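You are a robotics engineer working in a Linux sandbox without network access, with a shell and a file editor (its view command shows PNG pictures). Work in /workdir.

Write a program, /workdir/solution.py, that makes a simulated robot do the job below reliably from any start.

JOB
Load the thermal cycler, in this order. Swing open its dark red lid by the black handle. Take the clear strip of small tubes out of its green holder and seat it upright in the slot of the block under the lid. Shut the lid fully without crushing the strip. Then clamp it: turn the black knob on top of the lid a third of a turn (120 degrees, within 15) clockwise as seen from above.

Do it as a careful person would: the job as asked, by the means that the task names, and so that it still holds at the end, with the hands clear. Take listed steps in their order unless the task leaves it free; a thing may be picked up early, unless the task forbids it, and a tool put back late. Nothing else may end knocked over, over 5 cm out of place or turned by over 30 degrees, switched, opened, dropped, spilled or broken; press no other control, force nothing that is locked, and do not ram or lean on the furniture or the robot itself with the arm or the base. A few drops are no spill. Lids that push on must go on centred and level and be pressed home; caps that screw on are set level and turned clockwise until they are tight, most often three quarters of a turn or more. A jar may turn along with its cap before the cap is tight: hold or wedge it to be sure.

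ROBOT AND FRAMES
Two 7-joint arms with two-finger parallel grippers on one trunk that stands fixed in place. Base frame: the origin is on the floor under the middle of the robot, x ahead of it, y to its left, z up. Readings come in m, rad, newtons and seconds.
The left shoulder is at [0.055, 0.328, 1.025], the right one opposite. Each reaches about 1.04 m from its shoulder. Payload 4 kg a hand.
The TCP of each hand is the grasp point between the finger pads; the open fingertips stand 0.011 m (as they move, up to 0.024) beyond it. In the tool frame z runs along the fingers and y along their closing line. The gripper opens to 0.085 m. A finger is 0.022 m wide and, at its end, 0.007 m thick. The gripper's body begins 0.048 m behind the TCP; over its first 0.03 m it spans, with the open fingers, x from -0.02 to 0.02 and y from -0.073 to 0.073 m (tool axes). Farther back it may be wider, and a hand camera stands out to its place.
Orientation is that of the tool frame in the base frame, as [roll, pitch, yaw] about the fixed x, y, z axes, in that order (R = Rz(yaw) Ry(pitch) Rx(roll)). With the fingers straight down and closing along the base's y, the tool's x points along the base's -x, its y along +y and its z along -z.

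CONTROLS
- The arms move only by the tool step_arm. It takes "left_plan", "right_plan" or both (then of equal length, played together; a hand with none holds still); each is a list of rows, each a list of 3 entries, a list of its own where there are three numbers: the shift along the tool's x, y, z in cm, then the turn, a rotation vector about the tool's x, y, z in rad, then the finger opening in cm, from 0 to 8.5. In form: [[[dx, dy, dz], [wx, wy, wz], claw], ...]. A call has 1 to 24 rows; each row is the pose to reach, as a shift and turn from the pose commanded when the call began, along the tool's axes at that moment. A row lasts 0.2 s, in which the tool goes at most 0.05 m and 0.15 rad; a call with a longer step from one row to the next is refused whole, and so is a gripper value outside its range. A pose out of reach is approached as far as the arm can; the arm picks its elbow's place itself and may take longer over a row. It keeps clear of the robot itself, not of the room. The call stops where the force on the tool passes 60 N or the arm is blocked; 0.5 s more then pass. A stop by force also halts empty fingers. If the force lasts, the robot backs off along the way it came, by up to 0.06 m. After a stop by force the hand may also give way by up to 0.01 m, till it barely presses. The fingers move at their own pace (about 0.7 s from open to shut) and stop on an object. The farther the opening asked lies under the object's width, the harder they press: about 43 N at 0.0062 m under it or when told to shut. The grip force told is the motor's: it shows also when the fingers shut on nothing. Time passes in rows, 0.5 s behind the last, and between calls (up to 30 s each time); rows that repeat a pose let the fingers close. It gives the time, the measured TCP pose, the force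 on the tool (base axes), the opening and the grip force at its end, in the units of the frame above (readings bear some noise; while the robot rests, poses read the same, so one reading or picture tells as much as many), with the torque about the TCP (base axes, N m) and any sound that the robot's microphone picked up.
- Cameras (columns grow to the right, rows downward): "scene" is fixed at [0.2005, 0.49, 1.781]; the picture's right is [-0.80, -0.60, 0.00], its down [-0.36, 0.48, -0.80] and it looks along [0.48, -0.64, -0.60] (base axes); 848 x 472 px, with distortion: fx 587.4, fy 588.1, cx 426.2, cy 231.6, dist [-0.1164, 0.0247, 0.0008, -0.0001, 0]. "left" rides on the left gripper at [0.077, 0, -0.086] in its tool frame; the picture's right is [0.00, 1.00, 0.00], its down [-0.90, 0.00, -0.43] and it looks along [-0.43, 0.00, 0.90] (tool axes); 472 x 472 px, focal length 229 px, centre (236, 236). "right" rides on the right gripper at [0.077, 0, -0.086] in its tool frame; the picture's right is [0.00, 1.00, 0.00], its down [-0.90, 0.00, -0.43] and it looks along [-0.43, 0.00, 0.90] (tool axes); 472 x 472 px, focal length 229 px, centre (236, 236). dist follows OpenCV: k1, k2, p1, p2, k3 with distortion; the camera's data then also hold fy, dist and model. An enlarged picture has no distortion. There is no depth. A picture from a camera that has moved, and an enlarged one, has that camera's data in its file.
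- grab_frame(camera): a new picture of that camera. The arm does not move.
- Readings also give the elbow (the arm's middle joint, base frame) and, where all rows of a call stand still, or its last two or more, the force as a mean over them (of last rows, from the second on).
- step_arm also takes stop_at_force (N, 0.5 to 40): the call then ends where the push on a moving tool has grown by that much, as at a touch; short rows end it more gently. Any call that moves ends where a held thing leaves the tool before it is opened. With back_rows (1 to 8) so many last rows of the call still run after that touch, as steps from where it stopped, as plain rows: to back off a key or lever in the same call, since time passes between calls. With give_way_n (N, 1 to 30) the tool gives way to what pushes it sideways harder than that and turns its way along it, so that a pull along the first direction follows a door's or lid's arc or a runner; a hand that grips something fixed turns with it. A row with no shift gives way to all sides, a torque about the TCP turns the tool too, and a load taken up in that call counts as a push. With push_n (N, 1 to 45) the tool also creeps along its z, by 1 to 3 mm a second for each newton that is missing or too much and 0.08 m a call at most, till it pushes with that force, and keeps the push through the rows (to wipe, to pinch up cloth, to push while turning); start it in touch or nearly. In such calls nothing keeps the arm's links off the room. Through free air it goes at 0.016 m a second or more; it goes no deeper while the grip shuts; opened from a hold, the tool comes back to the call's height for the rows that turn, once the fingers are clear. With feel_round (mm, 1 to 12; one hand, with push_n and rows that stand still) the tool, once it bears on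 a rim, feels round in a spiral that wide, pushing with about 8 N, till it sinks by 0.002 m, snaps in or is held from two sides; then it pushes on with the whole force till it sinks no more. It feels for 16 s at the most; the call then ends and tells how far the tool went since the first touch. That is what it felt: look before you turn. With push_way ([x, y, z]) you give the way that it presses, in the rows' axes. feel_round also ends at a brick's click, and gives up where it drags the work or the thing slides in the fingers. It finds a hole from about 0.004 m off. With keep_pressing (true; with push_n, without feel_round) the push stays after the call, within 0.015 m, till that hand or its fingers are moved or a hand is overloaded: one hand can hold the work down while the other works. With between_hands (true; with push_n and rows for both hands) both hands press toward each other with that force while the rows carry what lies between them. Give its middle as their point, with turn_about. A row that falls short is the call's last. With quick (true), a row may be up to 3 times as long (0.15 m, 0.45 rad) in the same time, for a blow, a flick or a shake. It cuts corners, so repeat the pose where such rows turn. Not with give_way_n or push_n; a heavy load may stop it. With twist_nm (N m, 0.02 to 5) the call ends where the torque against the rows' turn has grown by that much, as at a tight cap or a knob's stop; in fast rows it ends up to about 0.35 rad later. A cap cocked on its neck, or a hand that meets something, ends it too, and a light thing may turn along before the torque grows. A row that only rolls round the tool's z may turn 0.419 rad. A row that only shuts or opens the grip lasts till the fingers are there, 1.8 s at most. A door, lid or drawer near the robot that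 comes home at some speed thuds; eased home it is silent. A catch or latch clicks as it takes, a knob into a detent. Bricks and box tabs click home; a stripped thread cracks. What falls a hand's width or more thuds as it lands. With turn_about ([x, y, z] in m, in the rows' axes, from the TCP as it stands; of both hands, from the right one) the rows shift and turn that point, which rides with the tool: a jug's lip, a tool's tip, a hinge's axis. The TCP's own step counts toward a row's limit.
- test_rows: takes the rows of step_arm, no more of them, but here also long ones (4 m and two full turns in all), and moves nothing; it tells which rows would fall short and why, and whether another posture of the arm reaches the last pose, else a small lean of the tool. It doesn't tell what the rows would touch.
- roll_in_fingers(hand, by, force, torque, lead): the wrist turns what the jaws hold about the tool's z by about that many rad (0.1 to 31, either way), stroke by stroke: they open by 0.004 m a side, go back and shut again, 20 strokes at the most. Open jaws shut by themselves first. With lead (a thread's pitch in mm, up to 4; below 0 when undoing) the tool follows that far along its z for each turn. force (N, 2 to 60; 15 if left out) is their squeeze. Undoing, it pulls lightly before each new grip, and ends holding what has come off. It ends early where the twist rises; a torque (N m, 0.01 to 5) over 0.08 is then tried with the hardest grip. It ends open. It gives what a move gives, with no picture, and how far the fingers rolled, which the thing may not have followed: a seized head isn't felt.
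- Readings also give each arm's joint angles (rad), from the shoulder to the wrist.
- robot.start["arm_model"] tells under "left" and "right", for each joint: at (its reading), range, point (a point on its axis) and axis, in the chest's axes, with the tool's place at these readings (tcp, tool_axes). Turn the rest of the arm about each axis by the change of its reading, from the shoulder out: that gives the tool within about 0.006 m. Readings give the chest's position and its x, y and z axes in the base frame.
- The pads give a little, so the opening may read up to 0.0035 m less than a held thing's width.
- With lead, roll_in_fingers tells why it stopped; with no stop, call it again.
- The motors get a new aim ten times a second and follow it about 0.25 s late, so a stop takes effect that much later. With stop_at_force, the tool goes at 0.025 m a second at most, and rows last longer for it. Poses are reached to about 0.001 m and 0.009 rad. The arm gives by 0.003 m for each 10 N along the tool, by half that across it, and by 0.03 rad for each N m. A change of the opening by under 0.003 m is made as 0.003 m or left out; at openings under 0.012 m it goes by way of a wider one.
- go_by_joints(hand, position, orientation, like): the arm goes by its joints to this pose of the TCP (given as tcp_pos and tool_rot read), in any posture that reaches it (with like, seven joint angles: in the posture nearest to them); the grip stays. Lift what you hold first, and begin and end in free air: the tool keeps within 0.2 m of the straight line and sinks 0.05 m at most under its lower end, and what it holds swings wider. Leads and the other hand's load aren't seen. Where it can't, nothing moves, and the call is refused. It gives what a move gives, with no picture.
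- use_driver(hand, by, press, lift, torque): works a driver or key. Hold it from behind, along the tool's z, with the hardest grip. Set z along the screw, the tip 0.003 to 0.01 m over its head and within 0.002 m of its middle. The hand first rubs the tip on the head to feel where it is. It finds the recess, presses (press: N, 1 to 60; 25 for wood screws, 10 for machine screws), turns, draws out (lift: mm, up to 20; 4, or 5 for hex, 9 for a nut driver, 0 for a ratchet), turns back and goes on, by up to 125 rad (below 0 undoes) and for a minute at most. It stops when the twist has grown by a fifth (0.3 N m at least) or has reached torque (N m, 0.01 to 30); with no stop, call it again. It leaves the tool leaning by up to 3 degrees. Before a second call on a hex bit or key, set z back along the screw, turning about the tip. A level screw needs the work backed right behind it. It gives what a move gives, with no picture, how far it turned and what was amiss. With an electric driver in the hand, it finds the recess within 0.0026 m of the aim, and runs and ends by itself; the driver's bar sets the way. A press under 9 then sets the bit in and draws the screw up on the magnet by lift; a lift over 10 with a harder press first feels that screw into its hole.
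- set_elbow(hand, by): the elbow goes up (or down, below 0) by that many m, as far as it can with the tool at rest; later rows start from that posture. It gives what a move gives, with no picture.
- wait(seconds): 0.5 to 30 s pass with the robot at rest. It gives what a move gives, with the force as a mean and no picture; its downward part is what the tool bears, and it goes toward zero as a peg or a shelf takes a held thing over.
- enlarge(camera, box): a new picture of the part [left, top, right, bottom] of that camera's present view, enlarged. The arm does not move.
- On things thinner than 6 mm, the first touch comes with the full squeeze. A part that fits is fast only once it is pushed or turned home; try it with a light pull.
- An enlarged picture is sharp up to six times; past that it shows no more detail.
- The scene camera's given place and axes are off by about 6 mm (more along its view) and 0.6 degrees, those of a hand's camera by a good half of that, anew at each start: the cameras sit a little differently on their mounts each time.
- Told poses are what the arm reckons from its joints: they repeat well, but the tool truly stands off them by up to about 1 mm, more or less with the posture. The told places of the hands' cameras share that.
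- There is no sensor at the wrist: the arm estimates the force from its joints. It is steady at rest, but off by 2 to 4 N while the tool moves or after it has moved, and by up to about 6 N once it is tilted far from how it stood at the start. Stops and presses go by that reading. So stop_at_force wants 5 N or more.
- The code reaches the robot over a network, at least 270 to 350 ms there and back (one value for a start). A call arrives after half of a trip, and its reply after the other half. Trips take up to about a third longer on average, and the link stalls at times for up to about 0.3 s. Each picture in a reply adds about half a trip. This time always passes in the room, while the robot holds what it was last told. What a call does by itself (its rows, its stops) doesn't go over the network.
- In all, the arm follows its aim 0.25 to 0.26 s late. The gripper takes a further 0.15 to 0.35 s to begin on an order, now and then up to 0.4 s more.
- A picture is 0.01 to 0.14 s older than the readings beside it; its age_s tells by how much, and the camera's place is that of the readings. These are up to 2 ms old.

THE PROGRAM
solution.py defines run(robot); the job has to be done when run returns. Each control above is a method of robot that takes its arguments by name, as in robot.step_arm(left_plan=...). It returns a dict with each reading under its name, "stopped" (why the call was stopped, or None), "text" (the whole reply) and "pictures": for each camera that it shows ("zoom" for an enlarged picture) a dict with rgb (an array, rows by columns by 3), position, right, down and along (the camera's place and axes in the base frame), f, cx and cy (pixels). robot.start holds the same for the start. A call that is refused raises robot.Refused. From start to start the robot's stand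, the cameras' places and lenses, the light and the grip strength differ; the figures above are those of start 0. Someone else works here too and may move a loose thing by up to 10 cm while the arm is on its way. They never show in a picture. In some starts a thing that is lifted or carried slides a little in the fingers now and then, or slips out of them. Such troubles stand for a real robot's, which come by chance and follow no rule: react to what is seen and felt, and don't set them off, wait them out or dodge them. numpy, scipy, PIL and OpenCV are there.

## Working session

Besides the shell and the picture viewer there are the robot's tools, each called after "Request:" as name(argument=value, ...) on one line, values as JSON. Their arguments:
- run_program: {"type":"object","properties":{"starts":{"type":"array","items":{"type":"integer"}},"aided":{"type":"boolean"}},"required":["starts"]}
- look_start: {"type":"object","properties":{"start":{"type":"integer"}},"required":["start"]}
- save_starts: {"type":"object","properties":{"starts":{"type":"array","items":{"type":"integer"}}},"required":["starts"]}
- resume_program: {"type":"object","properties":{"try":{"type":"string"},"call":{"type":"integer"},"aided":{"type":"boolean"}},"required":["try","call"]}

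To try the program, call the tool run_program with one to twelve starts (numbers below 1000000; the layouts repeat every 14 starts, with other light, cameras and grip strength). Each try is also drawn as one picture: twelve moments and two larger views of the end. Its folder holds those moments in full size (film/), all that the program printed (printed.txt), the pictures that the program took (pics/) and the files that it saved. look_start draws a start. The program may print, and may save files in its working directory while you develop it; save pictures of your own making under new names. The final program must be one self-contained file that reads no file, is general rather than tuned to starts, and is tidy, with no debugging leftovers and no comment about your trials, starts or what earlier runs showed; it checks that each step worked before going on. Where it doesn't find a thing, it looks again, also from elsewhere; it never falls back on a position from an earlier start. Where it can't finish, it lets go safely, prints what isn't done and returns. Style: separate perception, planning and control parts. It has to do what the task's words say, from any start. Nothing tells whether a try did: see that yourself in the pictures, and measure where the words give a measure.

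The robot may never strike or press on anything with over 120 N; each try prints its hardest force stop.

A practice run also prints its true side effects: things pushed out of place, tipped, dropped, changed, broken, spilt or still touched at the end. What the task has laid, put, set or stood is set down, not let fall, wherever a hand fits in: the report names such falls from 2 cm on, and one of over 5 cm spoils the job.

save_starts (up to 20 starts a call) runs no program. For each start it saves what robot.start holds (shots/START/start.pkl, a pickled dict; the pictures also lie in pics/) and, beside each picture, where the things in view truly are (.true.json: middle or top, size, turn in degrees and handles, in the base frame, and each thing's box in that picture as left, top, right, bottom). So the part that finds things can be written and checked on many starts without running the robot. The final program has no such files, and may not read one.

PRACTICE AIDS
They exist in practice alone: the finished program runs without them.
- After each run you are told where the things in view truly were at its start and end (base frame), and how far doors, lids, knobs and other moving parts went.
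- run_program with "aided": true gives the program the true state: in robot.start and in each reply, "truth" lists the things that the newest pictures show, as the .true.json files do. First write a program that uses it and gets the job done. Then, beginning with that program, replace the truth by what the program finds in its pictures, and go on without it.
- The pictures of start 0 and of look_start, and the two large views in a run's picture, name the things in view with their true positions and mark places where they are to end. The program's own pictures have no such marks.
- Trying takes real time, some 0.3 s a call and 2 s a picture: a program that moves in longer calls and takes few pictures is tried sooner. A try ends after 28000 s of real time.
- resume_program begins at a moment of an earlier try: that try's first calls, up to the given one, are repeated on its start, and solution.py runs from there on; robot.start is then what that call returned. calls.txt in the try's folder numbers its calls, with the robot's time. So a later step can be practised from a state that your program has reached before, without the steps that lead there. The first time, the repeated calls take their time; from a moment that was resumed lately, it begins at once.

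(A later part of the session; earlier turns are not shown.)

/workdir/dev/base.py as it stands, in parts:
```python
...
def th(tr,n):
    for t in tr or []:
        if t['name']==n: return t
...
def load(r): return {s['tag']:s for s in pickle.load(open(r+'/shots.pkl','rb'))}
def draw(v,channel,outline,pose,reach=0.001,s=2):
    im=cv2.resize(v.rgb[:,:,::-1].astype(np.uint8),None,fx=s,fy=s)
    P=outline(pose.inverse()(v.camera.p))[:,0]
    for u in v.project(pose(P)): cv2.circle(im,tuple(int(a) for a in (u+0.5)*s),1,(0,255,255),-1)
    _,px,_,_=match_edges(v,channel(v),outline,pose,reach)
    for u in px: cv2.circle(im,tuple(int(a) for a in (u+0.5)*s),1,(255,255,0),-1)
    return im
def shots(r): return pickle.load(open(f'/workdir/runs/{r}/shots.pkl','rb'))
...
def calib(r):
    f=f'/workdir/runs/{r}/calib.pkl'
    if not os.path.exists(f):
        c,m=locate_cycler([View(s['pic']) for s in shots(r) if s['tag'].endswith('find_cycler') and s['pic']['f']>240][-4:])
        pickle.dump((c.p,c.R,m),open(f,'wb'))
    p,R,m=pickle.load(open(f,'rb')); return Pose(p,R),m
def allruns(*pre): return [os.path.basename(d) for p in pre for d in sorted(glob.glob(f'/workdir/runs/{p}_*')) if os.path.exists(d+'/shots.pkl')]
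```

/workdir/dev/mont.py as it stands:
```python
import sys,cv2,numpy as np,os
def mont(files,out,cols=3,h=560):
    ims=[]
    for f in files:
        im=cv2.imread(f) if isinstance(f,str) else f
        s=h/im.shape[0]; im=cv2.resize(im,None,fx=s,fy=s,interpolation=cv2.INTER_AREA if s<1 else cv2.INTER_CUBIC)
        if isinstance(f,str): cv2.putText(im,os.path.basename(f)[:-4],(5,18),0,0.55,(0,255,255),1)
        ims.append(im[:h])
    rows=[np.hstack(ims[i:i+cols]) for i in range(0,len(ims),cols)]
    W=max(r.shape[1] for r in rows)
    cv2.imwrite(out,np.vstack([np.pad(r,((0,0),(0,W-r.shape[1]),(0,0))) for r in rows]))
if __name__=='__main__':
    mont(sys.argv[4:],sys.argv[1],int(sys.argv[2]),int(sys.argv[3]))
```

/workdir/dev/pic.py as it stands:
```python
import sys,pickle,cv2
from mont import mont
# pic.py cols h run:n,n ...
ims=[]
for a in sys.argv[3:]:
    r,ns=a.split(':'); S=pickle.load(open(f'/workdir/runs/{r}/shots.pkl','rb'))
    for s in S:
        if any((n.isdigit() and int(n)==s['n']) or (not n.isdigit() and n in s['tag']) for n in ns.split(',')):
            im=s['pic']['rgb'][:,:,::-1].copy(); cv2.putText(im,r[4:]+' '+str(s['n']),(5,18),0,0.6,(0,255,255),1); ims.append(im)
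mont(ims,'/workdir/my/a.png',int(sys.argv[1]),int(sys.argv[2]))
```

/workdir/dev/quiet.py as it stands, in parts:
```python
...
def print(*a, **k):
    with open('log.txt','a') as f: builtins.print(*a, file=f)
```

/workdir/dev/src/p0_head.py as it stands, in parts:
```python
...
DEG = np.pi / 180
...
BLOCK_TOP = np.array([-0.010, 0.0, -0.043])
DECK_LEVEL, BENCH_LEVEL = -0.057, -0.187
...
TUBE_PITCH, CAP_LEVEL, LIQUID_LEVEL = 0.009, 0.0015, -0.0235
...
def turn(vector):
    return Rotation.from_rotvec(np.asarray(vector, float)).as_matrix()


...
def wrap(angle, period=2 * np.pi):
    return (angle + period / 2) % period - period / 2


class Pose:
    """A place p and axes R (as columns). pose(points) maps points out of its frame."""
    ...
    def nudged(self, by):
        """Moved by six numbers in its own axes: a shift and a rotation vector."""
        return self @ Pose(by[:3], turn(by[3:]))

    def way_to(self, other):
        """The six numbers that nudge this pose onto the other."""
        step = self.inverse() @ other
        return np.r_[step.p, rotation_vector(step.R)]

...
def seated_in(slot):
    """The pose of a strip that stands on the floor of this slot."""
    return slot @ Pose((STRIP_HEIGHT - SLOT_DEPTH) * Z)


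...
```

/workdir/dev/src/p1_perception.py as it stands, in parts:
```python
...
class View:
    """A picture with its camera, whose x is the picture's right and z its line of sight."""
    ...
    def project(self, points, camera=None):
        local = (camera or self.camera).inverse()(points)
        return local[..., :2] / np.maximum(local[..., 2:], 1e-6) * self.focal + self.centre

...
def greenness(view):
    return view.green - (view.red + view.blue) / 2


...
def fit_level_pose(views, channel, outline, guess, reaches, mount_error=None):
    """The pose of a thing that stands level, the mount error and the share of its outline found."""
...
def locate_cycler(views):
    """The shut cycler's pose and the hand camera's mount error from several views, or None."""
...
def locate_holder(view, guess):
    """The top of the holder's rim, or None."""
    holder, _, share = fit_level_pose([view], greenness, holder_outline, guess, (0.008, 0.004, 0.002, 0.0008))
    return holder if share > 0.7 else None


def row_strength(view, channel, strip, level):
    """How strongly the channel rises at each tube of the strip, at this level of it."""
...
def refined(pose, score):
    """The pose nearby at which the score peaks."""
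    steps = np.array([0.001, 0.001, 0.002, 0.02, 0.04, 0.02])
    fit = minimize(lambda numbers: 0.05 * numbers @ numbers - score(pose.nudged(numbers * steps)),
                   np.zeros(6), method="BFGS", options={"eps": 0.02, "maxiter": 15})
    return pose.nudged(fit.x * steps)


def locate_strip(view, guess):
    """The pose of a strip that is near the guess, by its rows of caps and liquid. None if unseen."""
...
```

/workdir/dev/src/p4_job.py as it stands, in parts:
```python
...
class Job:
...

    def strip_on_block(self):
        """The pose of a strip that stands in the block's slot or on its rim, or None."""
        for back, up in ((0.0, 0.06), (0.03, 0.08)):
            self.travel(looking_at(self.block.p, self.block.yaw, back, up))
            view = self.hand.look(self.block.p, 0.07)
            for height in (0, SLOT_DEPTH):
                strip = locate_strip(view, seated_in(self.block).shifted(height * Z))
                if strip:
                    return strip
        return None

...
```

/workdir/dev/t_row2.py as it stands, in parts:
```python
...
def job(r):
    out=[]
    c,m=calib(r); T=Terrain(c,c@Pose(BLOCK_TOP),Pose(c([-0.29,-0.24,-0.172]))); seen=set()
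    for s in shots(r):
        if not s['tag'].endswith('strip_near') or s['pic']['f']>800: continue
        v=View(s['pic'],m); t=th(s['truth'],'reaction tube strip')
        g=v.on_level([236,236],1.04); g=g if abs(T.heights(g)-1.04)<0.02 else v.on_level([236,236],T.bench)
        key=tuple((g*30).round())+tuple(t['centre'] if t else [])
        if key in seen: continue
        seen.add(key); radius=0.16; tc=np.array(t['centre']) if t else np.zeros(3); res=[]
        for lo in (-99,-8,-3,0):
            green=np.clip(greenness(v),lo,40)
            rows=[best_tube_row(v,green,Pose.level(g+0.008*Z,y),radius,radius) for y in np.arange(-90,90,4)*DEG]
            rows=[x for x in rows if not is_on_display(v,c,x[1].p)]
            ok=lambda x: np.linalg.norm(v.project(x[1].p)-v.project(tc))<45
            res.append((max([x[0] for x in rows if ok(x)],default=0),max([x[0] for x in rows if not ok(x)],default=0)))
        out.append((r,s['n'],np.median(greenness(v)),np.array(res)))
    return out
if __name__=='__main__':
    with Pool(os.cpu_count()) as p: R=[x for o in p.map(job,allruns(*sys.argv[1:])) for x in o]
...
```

```bash
cd /workdir/dev; ./lg2 025_start20 | awk '/^107 /{on=1} on' | sed 's/make_move\///; s/find_strip\///; s/ F \[[^]]*\]//; s/ from \[.*//' | grep -v 'change_to\|stand_off\|travel\|release' | uniq | cut -c1-115 | head -48; python pic.py 4 330 025_start22:61,63,65,71
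```

```text
107 pick_up l t272 [542.4 83.5 938.2] w 85.2 0.0 
108 pick_up l t273 [542.5 83.4 938.4] w 72.4 0.1 
109 pick_up l t275 [542.1 83.4 968.5] w 72.4 0.1 
117 strip_near ([0.547, 0.073, 0.913], 22.0, 90)
 = settled middle [549.2 71.8 913.6] up [-0.38, 0.92, 0.0]
 = next_move MOVE left w0.076 sk0 e0.90 grip [545.1 81.8 929.2] z[ 0.2 -0.5 -0.9] x[-0.3 0.8 -0.5] goal [ 841.3 89.
123 pick_up l t316 [545.8 82.1 929. ] w 85.2 0.0 
124 pick_up l t318 [545.6 82.1 929. ] w 76.0 16.8 
125 pick_up l t320 [545.5 81.5 960. ] w 76.0 17.0 
126 seat/see_held ([0.55, 0.072, 0.944], 22.0, 90)
 = locate_strip [545.5 84. 942. ] r[-56.1 -83.2 -51.1]
127 seat/carry_to l t325 [531. -98. 963.1] w 72.4 0.0 stopped in row 20 (left hand): t
 = find_tube_row None
138 strip_near ([0.57, -0.067, 0.915], -35.0, 92)
 = settled middle [570.4 -67.4 913.6] up [0.57, 0.82, 0.0]
 = next_move MOVE left w0.03 sk0 e1.08 grip [548.3 -52.2 937.1] z[ 0.5 -0.3 -0.8] x[ 0.7 -0.5 0.6] goal [543.2 82.7
143 pick_up l t380 [548.7 -53. 936. ] w 60.5 0.0 
144 pick_up l t382 [548.3 -52.8 937.2] w 30.0 20.1 
145 pick_up l t383 [548.4 -53.3 967.4] w 30.0 20.9 
146 put_down/carry_to l t387 [528.1 56.7 951.8] w 30.0 21.1 
147 put_down l t390 [528.7 56.5 936.8] w 30.0 20.8 stopped in row 10 (left hand): t
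148 put_down l t391 [528.8 56.4 936.5] w 30.0 20.7 stopped in row 4 (left hand): th
157 strip_near ([0.551, 0.07, 0.913], 30.0, 90)
 = settled middle [553.1 68.8 913.6] up [-0.51, 0.86, 0.0]
 = next_move MOVE left w0.076 sk0 e1.04 grip [547.6 78.1 929.2] z[ 0.3 -0.4 -0.9] x[-0.4 0.7 -0.5] goal [ 841.3 89.
163 pick_up l t433 [547.7 78.2 930.1] w 85.2 0.0 
164 pick_up l t435 [547.7 78.3 930.5] w 76.0 16.6 
165 pick_up l t437 [547.7 78.3 959.8] w 76.0 16.8 
166 seat/see_held ([0.553, 0.07, 0.943], 30.0, 90)
 = locate_strip [547.6 81.1 940.5] r[-50.3 -86.6 -44.9]
167 seat/carry_to l t440 [544.1 32.2 957.6] w 72.4 0.0 stopped in row 7 (left hand): th
174 strip_near ([0.556, 0.051, 0.913], 13.0, 90)
 = settled middle [558. 49.9 913.6] up [-0.23, 0.97, 0.0]
 = next_move MOVE left w0.076 sk0 e1.31 grip [554.7 63.5 929.3] z[ 0.2 -0.6 -0.8] x[-0.2 0.7 -0.6] goal [ 841.3 89.
180 pick_up l t481 [555. 63.6 929.5] w 85.2 0.0 
181 pick_up l t482 [555.2 63.9 929.6] w 76.0 16.6 
182 pick_up l t484 [555.1 63.6 959.8] w 76.0 16.9 
183 seat/see_held ([0.559, 0.051, 0.943], 13.0, 90)
 = locate_strip [556.4 62.1 940.9] r[-64.7 -81.3 -56.4]
184 seat/carry_to l t490 [ 538.1 -140.3 966.2] w 76.0 16.6 
185 seat/carry_to l t492 [ 579.3 -149.8 1007.5] w 72.4 0.0 stopped in row 5 (left hand): th
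192 strip_near ([0.568, -0.15, 0.928], -91.0, 90)
 = settled middle [ 588.1 -137.8 925.1] up [0.01, -0.0, -1.0]
 = next_move MOVE left w0.076 sk0 e1.51 grip [ 572.4 -137.5 927.6] z[ 0.7 -0. -0.7] x[ 0.7 -0. 0.7] goal [554.6 55.
197 pick_up l t547 [ 572.3 -137.2 945.7] w 85.2 0.1 stopped in row 3 (left hand): th
198 pick_up l t548 [ 571.7 -136.7 945.8] w 85.2 0.0 stopped in row 2 (left hand): th
199 pick_up l t550 [ 571.9 -136.4 975.3] w 85.2 0.0 
206 strip_near ([0.569, -0.151, 0.928], -93.0, 90)
```

View /workdir/my/a.png

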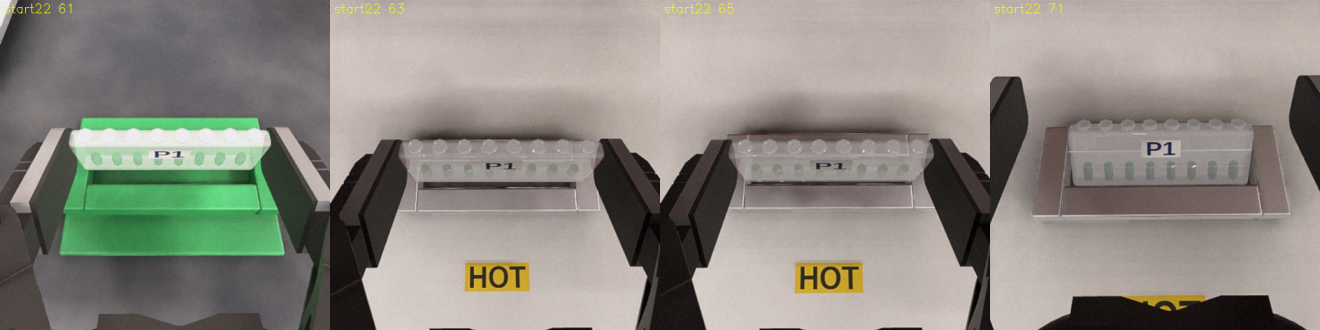

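```bash
cd /workdir/dev; cat > t_seat.py <<'E'
from base import *
def true_pose(t,sign=1):
    return Pose(t['centre'],turn(wrap((t['yaw']+90)*DEG,np.pi)*Z)@turn(sign*t['tilt']*DEG*Y))@Pose(0.015*Z)
if __name__=='__main__':
  for r in allruns(*sys.argv[1:]):
    c,m=calib(r)
    for s in shots(r):
        if not s['tag'].endswith(('strip_on_block',)): continue
        v=View(s['pic'],m); t=th(s['truth'],'reaction tube strip'); g=greenness(v)
        if not t or np.linalg.norm(np.subtract(t['centre'],c(BLOCK_TOP)))>0.05: continue
        st=locate_strip(v,seated_in(c@Pose(BLOCK_TOP)))
        f=lambda st:(row_strength(v,v.grey,st,CAP_LEVEL),3*row_strength(v,g,st,LIQUID_LEVEL))
        tp=refined(true_pose(t),lambda p:sum(f(p)))
        print(r[:3],r[9:],s['n'],t['tilt'],st and np.round(f(st),1),np.round(f(tp),1),end=' | ')
E
python t_seat.py 016 017 018 022 023 024 025
```

```text
016 11 47 0 [11.1 10.7] [11.1 10.7] | 016 14 49 0 [11.2 10.8] [11.2 10.7] | 016 25 46 0 [9.9 9.9] [9.9 9.9] | 016 6 47 0 [11.4 10.1] [11.4 10. ] | 017 26 46 0 [10.5  7.7] [10.5  7.7] | 017 27 47 0 [11.6 11.4] [11.2 11.4] | 017 28 47 0 [11.3  9.7] [11.   9.6] | 017 29 47 0 [10.5 10.4] [10.5 10.3] | 017 30 46 0 [12.8 11.5] [12.9 11.5] | 017 31 46 0 [13.6 11.7] [13.6 11.8] | 017 32 46 0 [11.8  9.9] [11.8  9.9] | 017 33 46 0 [11.7  9.8] [11.6  9.9] | 017 34 46 0 [10.2 11.1] [10.2 11.1] | 017 35 46 0 [10.7  8.3] [10.7  8.2] | 017 36 47 0 [12.2 13.1] [12.3 13.1] | 017 37 46 0 [11.3 11.6] [11.  11.6] | 018 31 46 0 [13.6 10.9] [14.  10.8] | 018 35 46 0 [10.8  9.7] [11.   9.6] | 018 36 47 0 [10.9 11.2] [11.  11.1] | 022 7 101 0 [13.4 12.9] [13.1 12.8] | 022 8 126 0 [11.8 10.2] [11.9 10.2] | 022 9 62 0 [11.2 10.7] [11.5 10.7] | 023 10 62 0 [11.6 11.3] [11.6 11.3] | 023 11 62 0 [10.8 10. ] [10.8  9.9] | 023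 2 84 0 [11.9 10.2] [12.  10.1] | 023 3 98 0 [12.   8.5] [12.   8.5] | 023 5 114 0 [10.1 10.3] [10.3 10.2] | 023 6 63 0 [11.2 10.3] [11.3 10.2] | 024 12 103 0 [9.8 6.6] [9.8 6.6] | 024 13 140 0 [13.1  9.7] [13.1  9.7] | 024 15 91 0 [10.2  7.6] [10.3  7.6] | 024 16 61 0 [11.1  9.6] [11.1  9.6] | 024 17 84 0 [11.9  8.2] [11.9  8.2] | 024 18 111 0 [12.4 11.8] [12.4 11.8] | 025 19 98 0 [10.2  8.3] [10.1  8.4] | 025 21 112 0 [10.1 10.2] [10.1 10.3] | 025 22 71 33 [ 2.5 14.6] [ 8.  14.5] | 
```

```bash
cd /workdir/dev; cat > t_seat2.py <<'E'
from t_seat import *
from multiprocessing import Pool
def new(view, guess):
    green = greenness(view)
    def strengths(strip):
        return row_strength(view, view.grey, strip, CAP_LEVEL), 3 * row_strength(view, green, strip, LIQUID_LEVEL)
    def best_of(poses):
        return max(poses, key=lambda strip: sum(strengths(strip)))
    strip = best_of(guess.nudged([x, y, z, 0, 0, 0]) for x in np.linspace(-0.006, 0.006, 7)
                    for y in (-0.002, 0, 0.002) for z in (-0.006, -0.003, 0, 0.003))
    strip = best_of(strip @ Pose(pivot * Z, turn(lean * Y)) @ Pose(-pivot * Z)
                    for pivot in (CAP_LEVEL, LIQUID_LEVEL) for lean in np.arange(-39, 40, 3) * DEG)
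    strip = refined(strip, lambda strip: sum(strengths(strip)))
    return strip,strengths(strip)
def job(r):
    c,m=calib(r); out=[]; rng=np.random.default_rng(len(r)+sum(map(ord,r)))
    for s in shots(r):
        kind=s['tag'].split('/')[-1]
        if kind not in ('strip_on_block','strip_in_holder','pick_up','see_held'): continue
        v=View(s['pic'],m); t=th(s['truth'],'reaction tube strip')
        if not t or t['tilt']>40: continue
        tp=true_pose(t); u=v.project(tp.p)
        if np.abs(u-236).max()>120: continue
        if kind=='see_held': kind+=('_hi' if t['centre'][2]>1 else '_lo')
        for lean in (0,rng.uniform(-30,30)):
            piv=rng.uniform(-0.03,0); g=true_pose({**t,'tilt':0})@Pose(piv*Z+rng.normal(0,0.001,3),turn(lean*DEG*Y))@Pose(-piv*Z)
            o=locate_strip(v,g); n,st=new(v,g)
            e=lambda p:(np.nan,np.nan) if p is None else (abs(np.arccos(p.R[2,2])/DEG-t['tilt']),1000*np.linalg.norm((p(-0.015*Z)-t['centre'])[:2]))
            out.append((kind,r,s['n'],lean!=0,t['tilt'],*e(o),*e(n),*st))
    return out
if __name__=='__main__':
    with Pool(2) as p: R=[x for o in p.map(job,allruns(*sys.argv[1:])) for x in o]
    pickle.dump(R,open('/tmp/R.pkl','wb'))
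    for k in sorted({x[0] for x in R}):
      for ln in (False,True):
        A=np.array([x[4:] for x in R if x[0]==k and x[3]==ln],float); ok=(A[:,5]+A[:,6]>10)&(A[:,6]>2); bad=lambda a,b:(a>10)|(b>4)
        print(k.ljust(16),'lean' if ln else 'near',len(A),'old none',np.isnan(A[:,1]).sum(),'bad',bad(A[:,1],A[:,2]).sum(),'| new none',(~ok).sum(),'bad',(bad(A[:,3],A[:,4])&ok).sum(),'caps good min',np.sort(A[ok&~bad(A[:,3],A[:,4]),5])[:3].round(1),'caps bad',np.sort(A[ok&bad(A[:,3],A[:,4]),5]).round(1)[-6:])
E
time python t_seat2.py 016 017 018 022 023 024 025
```

```text
pick_up          near 42 old none 0 bad 2 | new none 1 bad 1 caps good min [5.3 5.4 8.6] caps bad [3.8]
pick_up          lean 42 old none 0 bad 8 | new none 0 bad 1 caps good min [5.2 5.3 8.5] caps bad [15.2]
see_held_hi      near 79 old none 2 bad 3 | new none 0 bad 3 caps good min [2.7 3.8 4.2] caps bad [0.1 6.8 7.7]
see_held_hi      lean 79 old none 2 bad 19 | new none 0 bad 3 caps good min [2.6 4.4 4.5] caps bad [0.2 2.4 7.7]
see_held_lo      near 46 old none 0 bad 2 | new none 0 bad 1 caps good min [3.9 5.8 6.4] caps bad [11.7]
see_held_lo      lean 46 old none 0 bad 17 | new none 0 bad 3 caps good min [4.1 6.8 6.9] caps bad [6.6 6.9 7. ]
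strip_in_holder  near 45 old none 0 bad 1 | new none 0 bad 1 caps good min [4.3 4.5 5. ] caps bad [14.1]
strip_in_holder  lean 45 old none 1 bad 18 | new none 0 bad 1 caps good min [4.5 4.5 5. ] caps bad [14.1]
strip_on_block   near 37 old none 0 bad 2 | new none 0 bad 1 caps good min [8.  9.7 9.8] caps bad [12.4]
strip_on_block   lean 37 old none 1 bad 3 | new none 0 bad 1 caps good min [7.6 9.7 9.8] caps bad [2.5]
real	1m44.454s
user	3m11.563s
sys	0m0.708s
```

```bash
cd /workdir/dev; python - <<'E'
import pickle,numpy as np
R=pickle.load(open('/tmp/R.pkl','rb'))
for x in R:
    if x[7]>10 or x[8]>4 or (x[0]=='strip_on_block' and x[4]>0): print(x[:5],np.round(x[5:],1))
A=np.array([x[7:9] for x in R if x[0]=='strip_on_block' and not x[3]]); print(np.sort(A[:,0]).round(1)[-8:],np.sort(A[:,1]).round(1)[-8:])
E
```

```text
('see_held_hi', '017_start27', 41, False, 1) [15.3  6.6 15.2  6.7  6.8  8.4]
('see_held_lo', '018_start31', 36, True, 0) [11.4  0.3 29.   2.5  6.9 47.2]
('see_held_lo', '024_start13', 37, True, 0) [16.2  2.4 29.   4.1  6.6 50.7]
('pick_up', '024_start17', 34, False, 0) [20.6  6.   4.7  8.6  6.   0.7]
('see_held_hi', '024_start17', 76, True, 3) [ 2.9  2.5 46.9  6.3  2.4 16.6]
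('strip_in_holder', '024_start18', 30, False, 0) [ 0.8  4.5  0.8  4.5 14.1 18. ]
('strip_in_holder', '024_start18', 30, True, 0) [ nan  nan  1.   4.4 14.1 17.7]
('pick_up', '024_start18', 33, False, 0) [19.2  4.4 26.4  6.1  3.8 15.7]
('pick_up', '024_start18', 33, True, 0) [ 1.7  4.1  0.9  4.1 15.2 16.2]
('see_held_lo', '024_start18', 36, False, 0) [ 6.5  4.2  6.7  4.1 11.7 25.9]
('see_held_lo', '024_start18', 36, True, 0) [16.5  7.1 16.7  7.1  7.  26.8]
('see_held_hi', '024_start18', 103, False, 2) [ 0.1  4.1 19.8  5.5  0.1 21.1]
('see_held_hi', '024_start18', 103, True, 2) [18.6  5.3 18.9  5.3  0.2 21.2]
('see_held_hi', '024_start18', 105, False, 2) [ 0.2  4.6  1.3  4.6  7.7 20.8]
('see_held_hi', '024_start18', 105, True, 2) [16.4  5.5  1.4  4.6  7.7 20.8]
('strip_on_block', '024_start18', 111, False, 0) [ 1.4  4.4  1.4  4.4 12.4 11.8]
('strip_on_block', '024_start18', 111, True, 0) [ 1.3  4.6 20.4  4.6  2.5 10.7]
('strip_on_block', '025_start22', 71, False, 33) [30.6  4.5  1.8  1.   8.  14.4]
('strip_on_block', '025_start22', 71, True, 33) [21.4  6.   1.6  0.5  7.6 14.6]
[2.4 2.5 2.6 2.7 2.7 2.8 3.  3.1] [2.1 2.1 2.6 2.7 3.  3.  3.4 4.4]
```

```bash
cd /workdir/dev; grep -A1 'locate_cycler\|strip_in_holder enlarge\|pick_up enlarge\|strip_on_block enlarge\|find_block enlarge' ../runs/024_start18/log.txt | grep -v '^--' | cut -c1-140;  grep -A2 'strip_in_holder enlarge' ../runs/024_start18/log.txt | tail -1; python pic.py 4 330 024_start18:33,103 024_start17:34 017_start27:41
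```

```text
     = locate_cycler ([ 899.6   85.8 1098. ] r[ 0.   0.  -0.1], [-2.1 -0.  -4.8 -5.8  1.2  0.2])
12 open_lid/see_lid l t28 [ 659.6   85.5 1104.4] F [-2.6  1.9  2.5] Tz -0.06 w 28.5 0.0  Q [ 0.2  0.5 -0.6  1.9  2.1  1.  -0.7]
23 load_strip/find_block enlarge left ([0.61, -0.15, 0.929], -90.0, 0)
     = locate_block [ 889.6   84.9 1056.1] r[ 0.   0.  -0.3]
30 load_strip/strip_in_holder enlarge left ([0.61, -0.15, 0.929], -90.0, 0)
     = locate_holder [ 608.2 -154.4  925.5] r[ 0.   0.  -0.4]
33 load_strip/make_move/pick_up enlarge left ([0.61, -0.15, 0.929], -90.0, 0)
     = locate_strip [ 608.9 -153.8  945.7] r[-0.5  0.  -0.5]
111 load_strip/make_move/strip_on_block enlarge left ([0.889, 0.089, 1.058], 90.0, 0)
     = locate_strip [ 888.5   84.7 1074. ] r[-0.4 -1.3 -0.3]
     = locate_strip [ 608.7 -154.2  946.5] r[-0.4 -1.2 -0.6]
```

View /workdir/my/a.png

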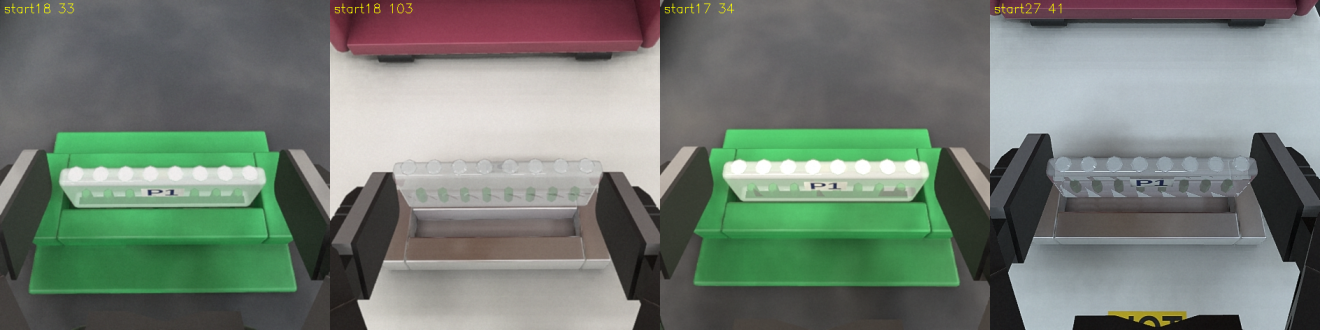

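```bash
cd /workdir/dev; python - <<'E'
from base import *
seen={}
for r in allruns('016','017','018','019','020','021','022','023','024','025'):
    c,m=calib(r); t=np.array(th(shots(r)[0]['truth'],'cycler clamp knob')['centre']); seen[int(r[9:])]=(r,(c.p-t+[0,0,0.0110])*1000,m*1000)
for k in sorted(seen): print(k,seen[k][1].round(1),seen[k][2].round(1))
E
```

```text
1 [-1.  -0.8  0.7] [-1.8 -4.7  1.1 -2.9  3.1 -4.3]
2 [ 0.8 -0.7  0.2] [-2.1 -3.8 -7.1 -4.6  5.1 -2.7]
3 [-0.2  0.6  0.8] [ 1.7  1.8 -0.5 -2.   4.4 -0.1]
4 [-1.1  1.3  0.7] [  3.1  -2.6  -4.7 -13.9  -2.3  -1.5]
5 [ 1.5 -0.7  1.7] [-1.1  1.1  2.9  1.  -2.7 -1.8]
6 [-0.  -0.5  0.5] [-3.1 -0.2  5.  -5.3  1.8 -3.3]
7 [ 1.5 -1.3 -2.6] [-2.4 -1.7  4.6 -5.6  2.9  8.4]
8 [ 0.  -0.2  0.9] [ 0.3 -0.2  3.5  4.3  3.  -5.6]
9 [ 1.2 -0.1  2.3] [-3.9 -5.   7.2  1.8  9.2  2.2]
10 [0.1 0.7 1. ] [-0.1 -1.3  4.4 -3.5  2.4 -4.3]
11 [-1.2  0.7  2.5] [-0.8 -0.3  7.2 -9.8  5.6 -1. ]
12 [ 0.1 -0.1  0.2] [-2.3  4.5  1.9 -1.2 -1.2 -3.4]
13 [-0.7  0.2  1.2] [  0.4   0.8   8.6 -11.1   1.7   5. ]
14 [-0.3 -1.3  0.7] [ 0.1 -2.   7.7 -3.7  1.5 -3.7]
15 [-0.4  1.7  1.2] [-0.   2.8  3.9 -1.4  0.8  1.6]
16 [-0.9  0.1  0.3] [-0.8 -0.8 -8.  -0.  -4.2  1. ]
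17 [-1.   1.4  2. ] [ 1.1  3.6  7.7 -9.5 -1.6  0.5]
18 [-0.4 -4.2  1. ] [-2.1 -0.  -4.8 -5.8  1.2  0.2]
19 [ 0.5 -0.5  0.2] [-4.   0.5 -3.6  0.5  1.   1.4]
20 [ 0.7 -1.2  0.1] [-1.2 -0.1  6.4 -4.4  1.6  6.6]
21 [0.2 1.7 2.3] [-0.6  0.4  4.2  3.1 11.2 -2.2]
22 [-0.1 -0.5  0.6] [-4.2 -2.7  7.  -4.3  4.6  4.7]
25 [-1.9  0.1  0.6] [-0.5 -2.6 -0.9 -7.8  0.3  6.9]
26 [-0.7 -0.3  0.6] [ 2.1 -0.   0.8 -6.4  5.9 -0.4]
27 [ 0.7  0.2 -0.1] [-2.2 -0.5  4.5 -5.7  4.7  5. ]
28 [-0.6 -0.4  0.7] [-2.9  1.5  5.9 -2.6 -2.1 -0.5]
29 [0.1 0.6 1.3] [ 0.5 -0.9  6.2  1.4  7.9 -1. ]
30 [0.  0.6 1. ] [-1.7 -2.2 -0.4  1.7  3.8 -0.3]
31 [0.6 0.8 4.1] [-1.9  4.3  2.8  3.2  6.4 -4.7]
32 [0.2 1.1 0.2] [-0.5 -1.9  1.4  1.8 10.4 -0.3]
33 [-0.5 -0.2  0.2] [-1.6  4.  -7.6 -3.   4.5 -3.9]
34 [-0.8 -0.8  1. ] [-2.9 -2.1 -3.8 -3.   0.8 -0. ]
35 [0.3 1.1 0.9] [-2.4 -0.2  1.3  1.1  1.  -2.3]
36 [-1.3 -1.1  0.6] [-1.7 -0.8  3.5 -0.   3.2  1.7]
37 [2.3 0.8 1.5] [-3.9 -3.9 -1.7 -5.5 -1.6 -5.1]
```

```bash
cd /workdir/dev; cat > t_cal.py <<'E'
from base import *
ims=[]
for r in sys.argv[1:]:
    S=[s for s in shots(r) if s['tag'].endswith('find_cycler') and s['pic']['f']>240][-4:]
    V=[View(s['pic']) for s in S]; print(r,[None if k is None else (k*1000).round(1).tolist() for k in map(find_knob,V)])
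    c,m=locate_cycler(V)
    print([(v.told.nudged(m).way_to(v.camera)[:3]*1000).round(2).tolist() for v in V])
    ims+=[draw(v,blackness,lid_outline,c,s=1) for v in V]
mont(ims,'../my/a.png',4,400)
E
python t_cal.py 024_start18 017_start31
```

```text
024_start18 [[903.2, 85.0, 1095.9], [901.2, 82.3, 1093.8], [904.5, 83.7, 1095.4], [902.1, 86.1, 1093.8]]
[[0.18, 0.3, 0.6], [-0.15, -0.63, -0.46], [-0.18, 0.15, -0.22], [0.14, 0.17, 0.05]]
017_start31 [[852.3, 90.4, 1100.9], [851.6, 89.3, 1098.7], [851.8, 94.4, 1097.2], [849.5, 86.4, 1097.3]]
[[-0.29, 0.45, 0.6], [-0.26, -0.64, -0.62], [0.21, 0.29, -0.07], [0.34, -0.09, 0.09]]
```

View /workdir/my/a.png

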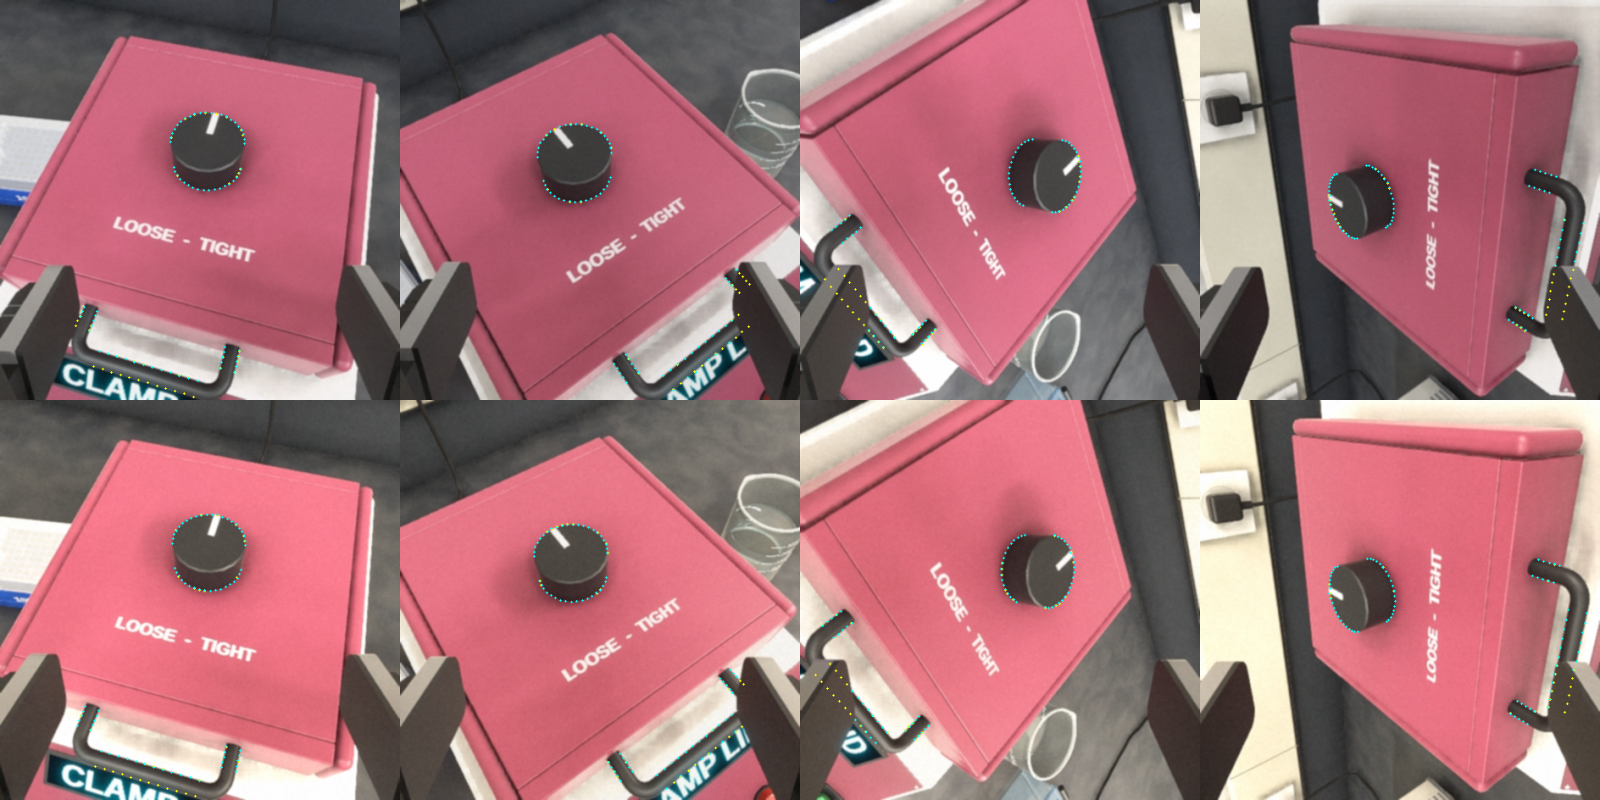

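```bash
cd /workdir/dev; cat > t_seat3.py <<'E'
from t_seat2 import *
def job(r):
    c,m=calib(r); S=shots(r); out=None
    a=[s for s in S if s['tag'].endswith('strip_in_holder')]; b=[s for s in S if s['tag'].endswith('pick_up')]
    if not a or not b: return None
    t=np.array(th(a[0]['truth'],'strip holder')['centre']); k=np.array(th(S[0]['truth'],'cycler clamp knob')['centre'])
    v=View(a[0]['pic'],m); h=locate_holder(v,Pose(np.r_[(t+c.p-k)[:2],c.p[2]+BENCH_LEVEL+0.015]))
    if h is None: return None
    st,s1=new(v,seated_in(h)); w=View(b[0]['pic'],m); st2,s2=new(w,st)
    h2,_,sh=fit_level_pose([w],greenness,holder_outline,h,(0.008,0.004,0.002,0.0008))
    return int(r[9:]),*s1,seated_in(h).way_to(st)[4]/DEG,*s2,1000*np.linalg.norm(st2.p-st.p),st.way_to(st2)[4]/DEG,sh,1000*np.linalg.norm((h2.p-h.p)[:2]),1000*abs(h2.p-h.p)[2]
if __name__=='__main__':
    with Pool(2) as p: R=[x for x in p.map(job,allruns(*sys.argv[1:])) if x]
    A=np.array(R); print(len(A))
    for i,n in enumerate('caps liq lean caps2 liq2 d2 lean2 share dxy dz'.split()): x=np.sort(A[:,i+1]).round(2); print(n.ljust(6),x[:4],x[-4:])
E
python t_seat3.py 016 017 018 020 021 022 023 024
```

```text
49
caps   [4.48 4.5  5.88 6.05] [20.6  20.67 21.09 21.21]
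liq    [14.41 15.25 15.62 15.78] [25.37 26.17 27.49 28.62]
lean   [-2.8  -2.52 -2.47 -2.44] [3.19 3.67 4.21 4.42]
caps2  [5.3  5.63 8.46 8.88] [21.05 21.07 21.12 21.77]
liq2   [13.86 13.99 14.61 14.71] [22.73 22.91 27.76 28.79]
d2     [0.14 0.18 0.19 0.25] [1.47 1.47 1.53 1.76]
lean2  [-2.89 -2.89 -1.52 -1.15] [3.23 3.58 3.72 3.92]
share  [0.68 0.74 0.74 0.74] [0.75 0.75 0.75 0.76]
dxy    [0.09 0.11 0.13 0.15] [0.55 0.57 0.59 0.62]
dz     [0.45 0.46 0.52 0.55] [0.97 0.98 0.98 1.11]
```

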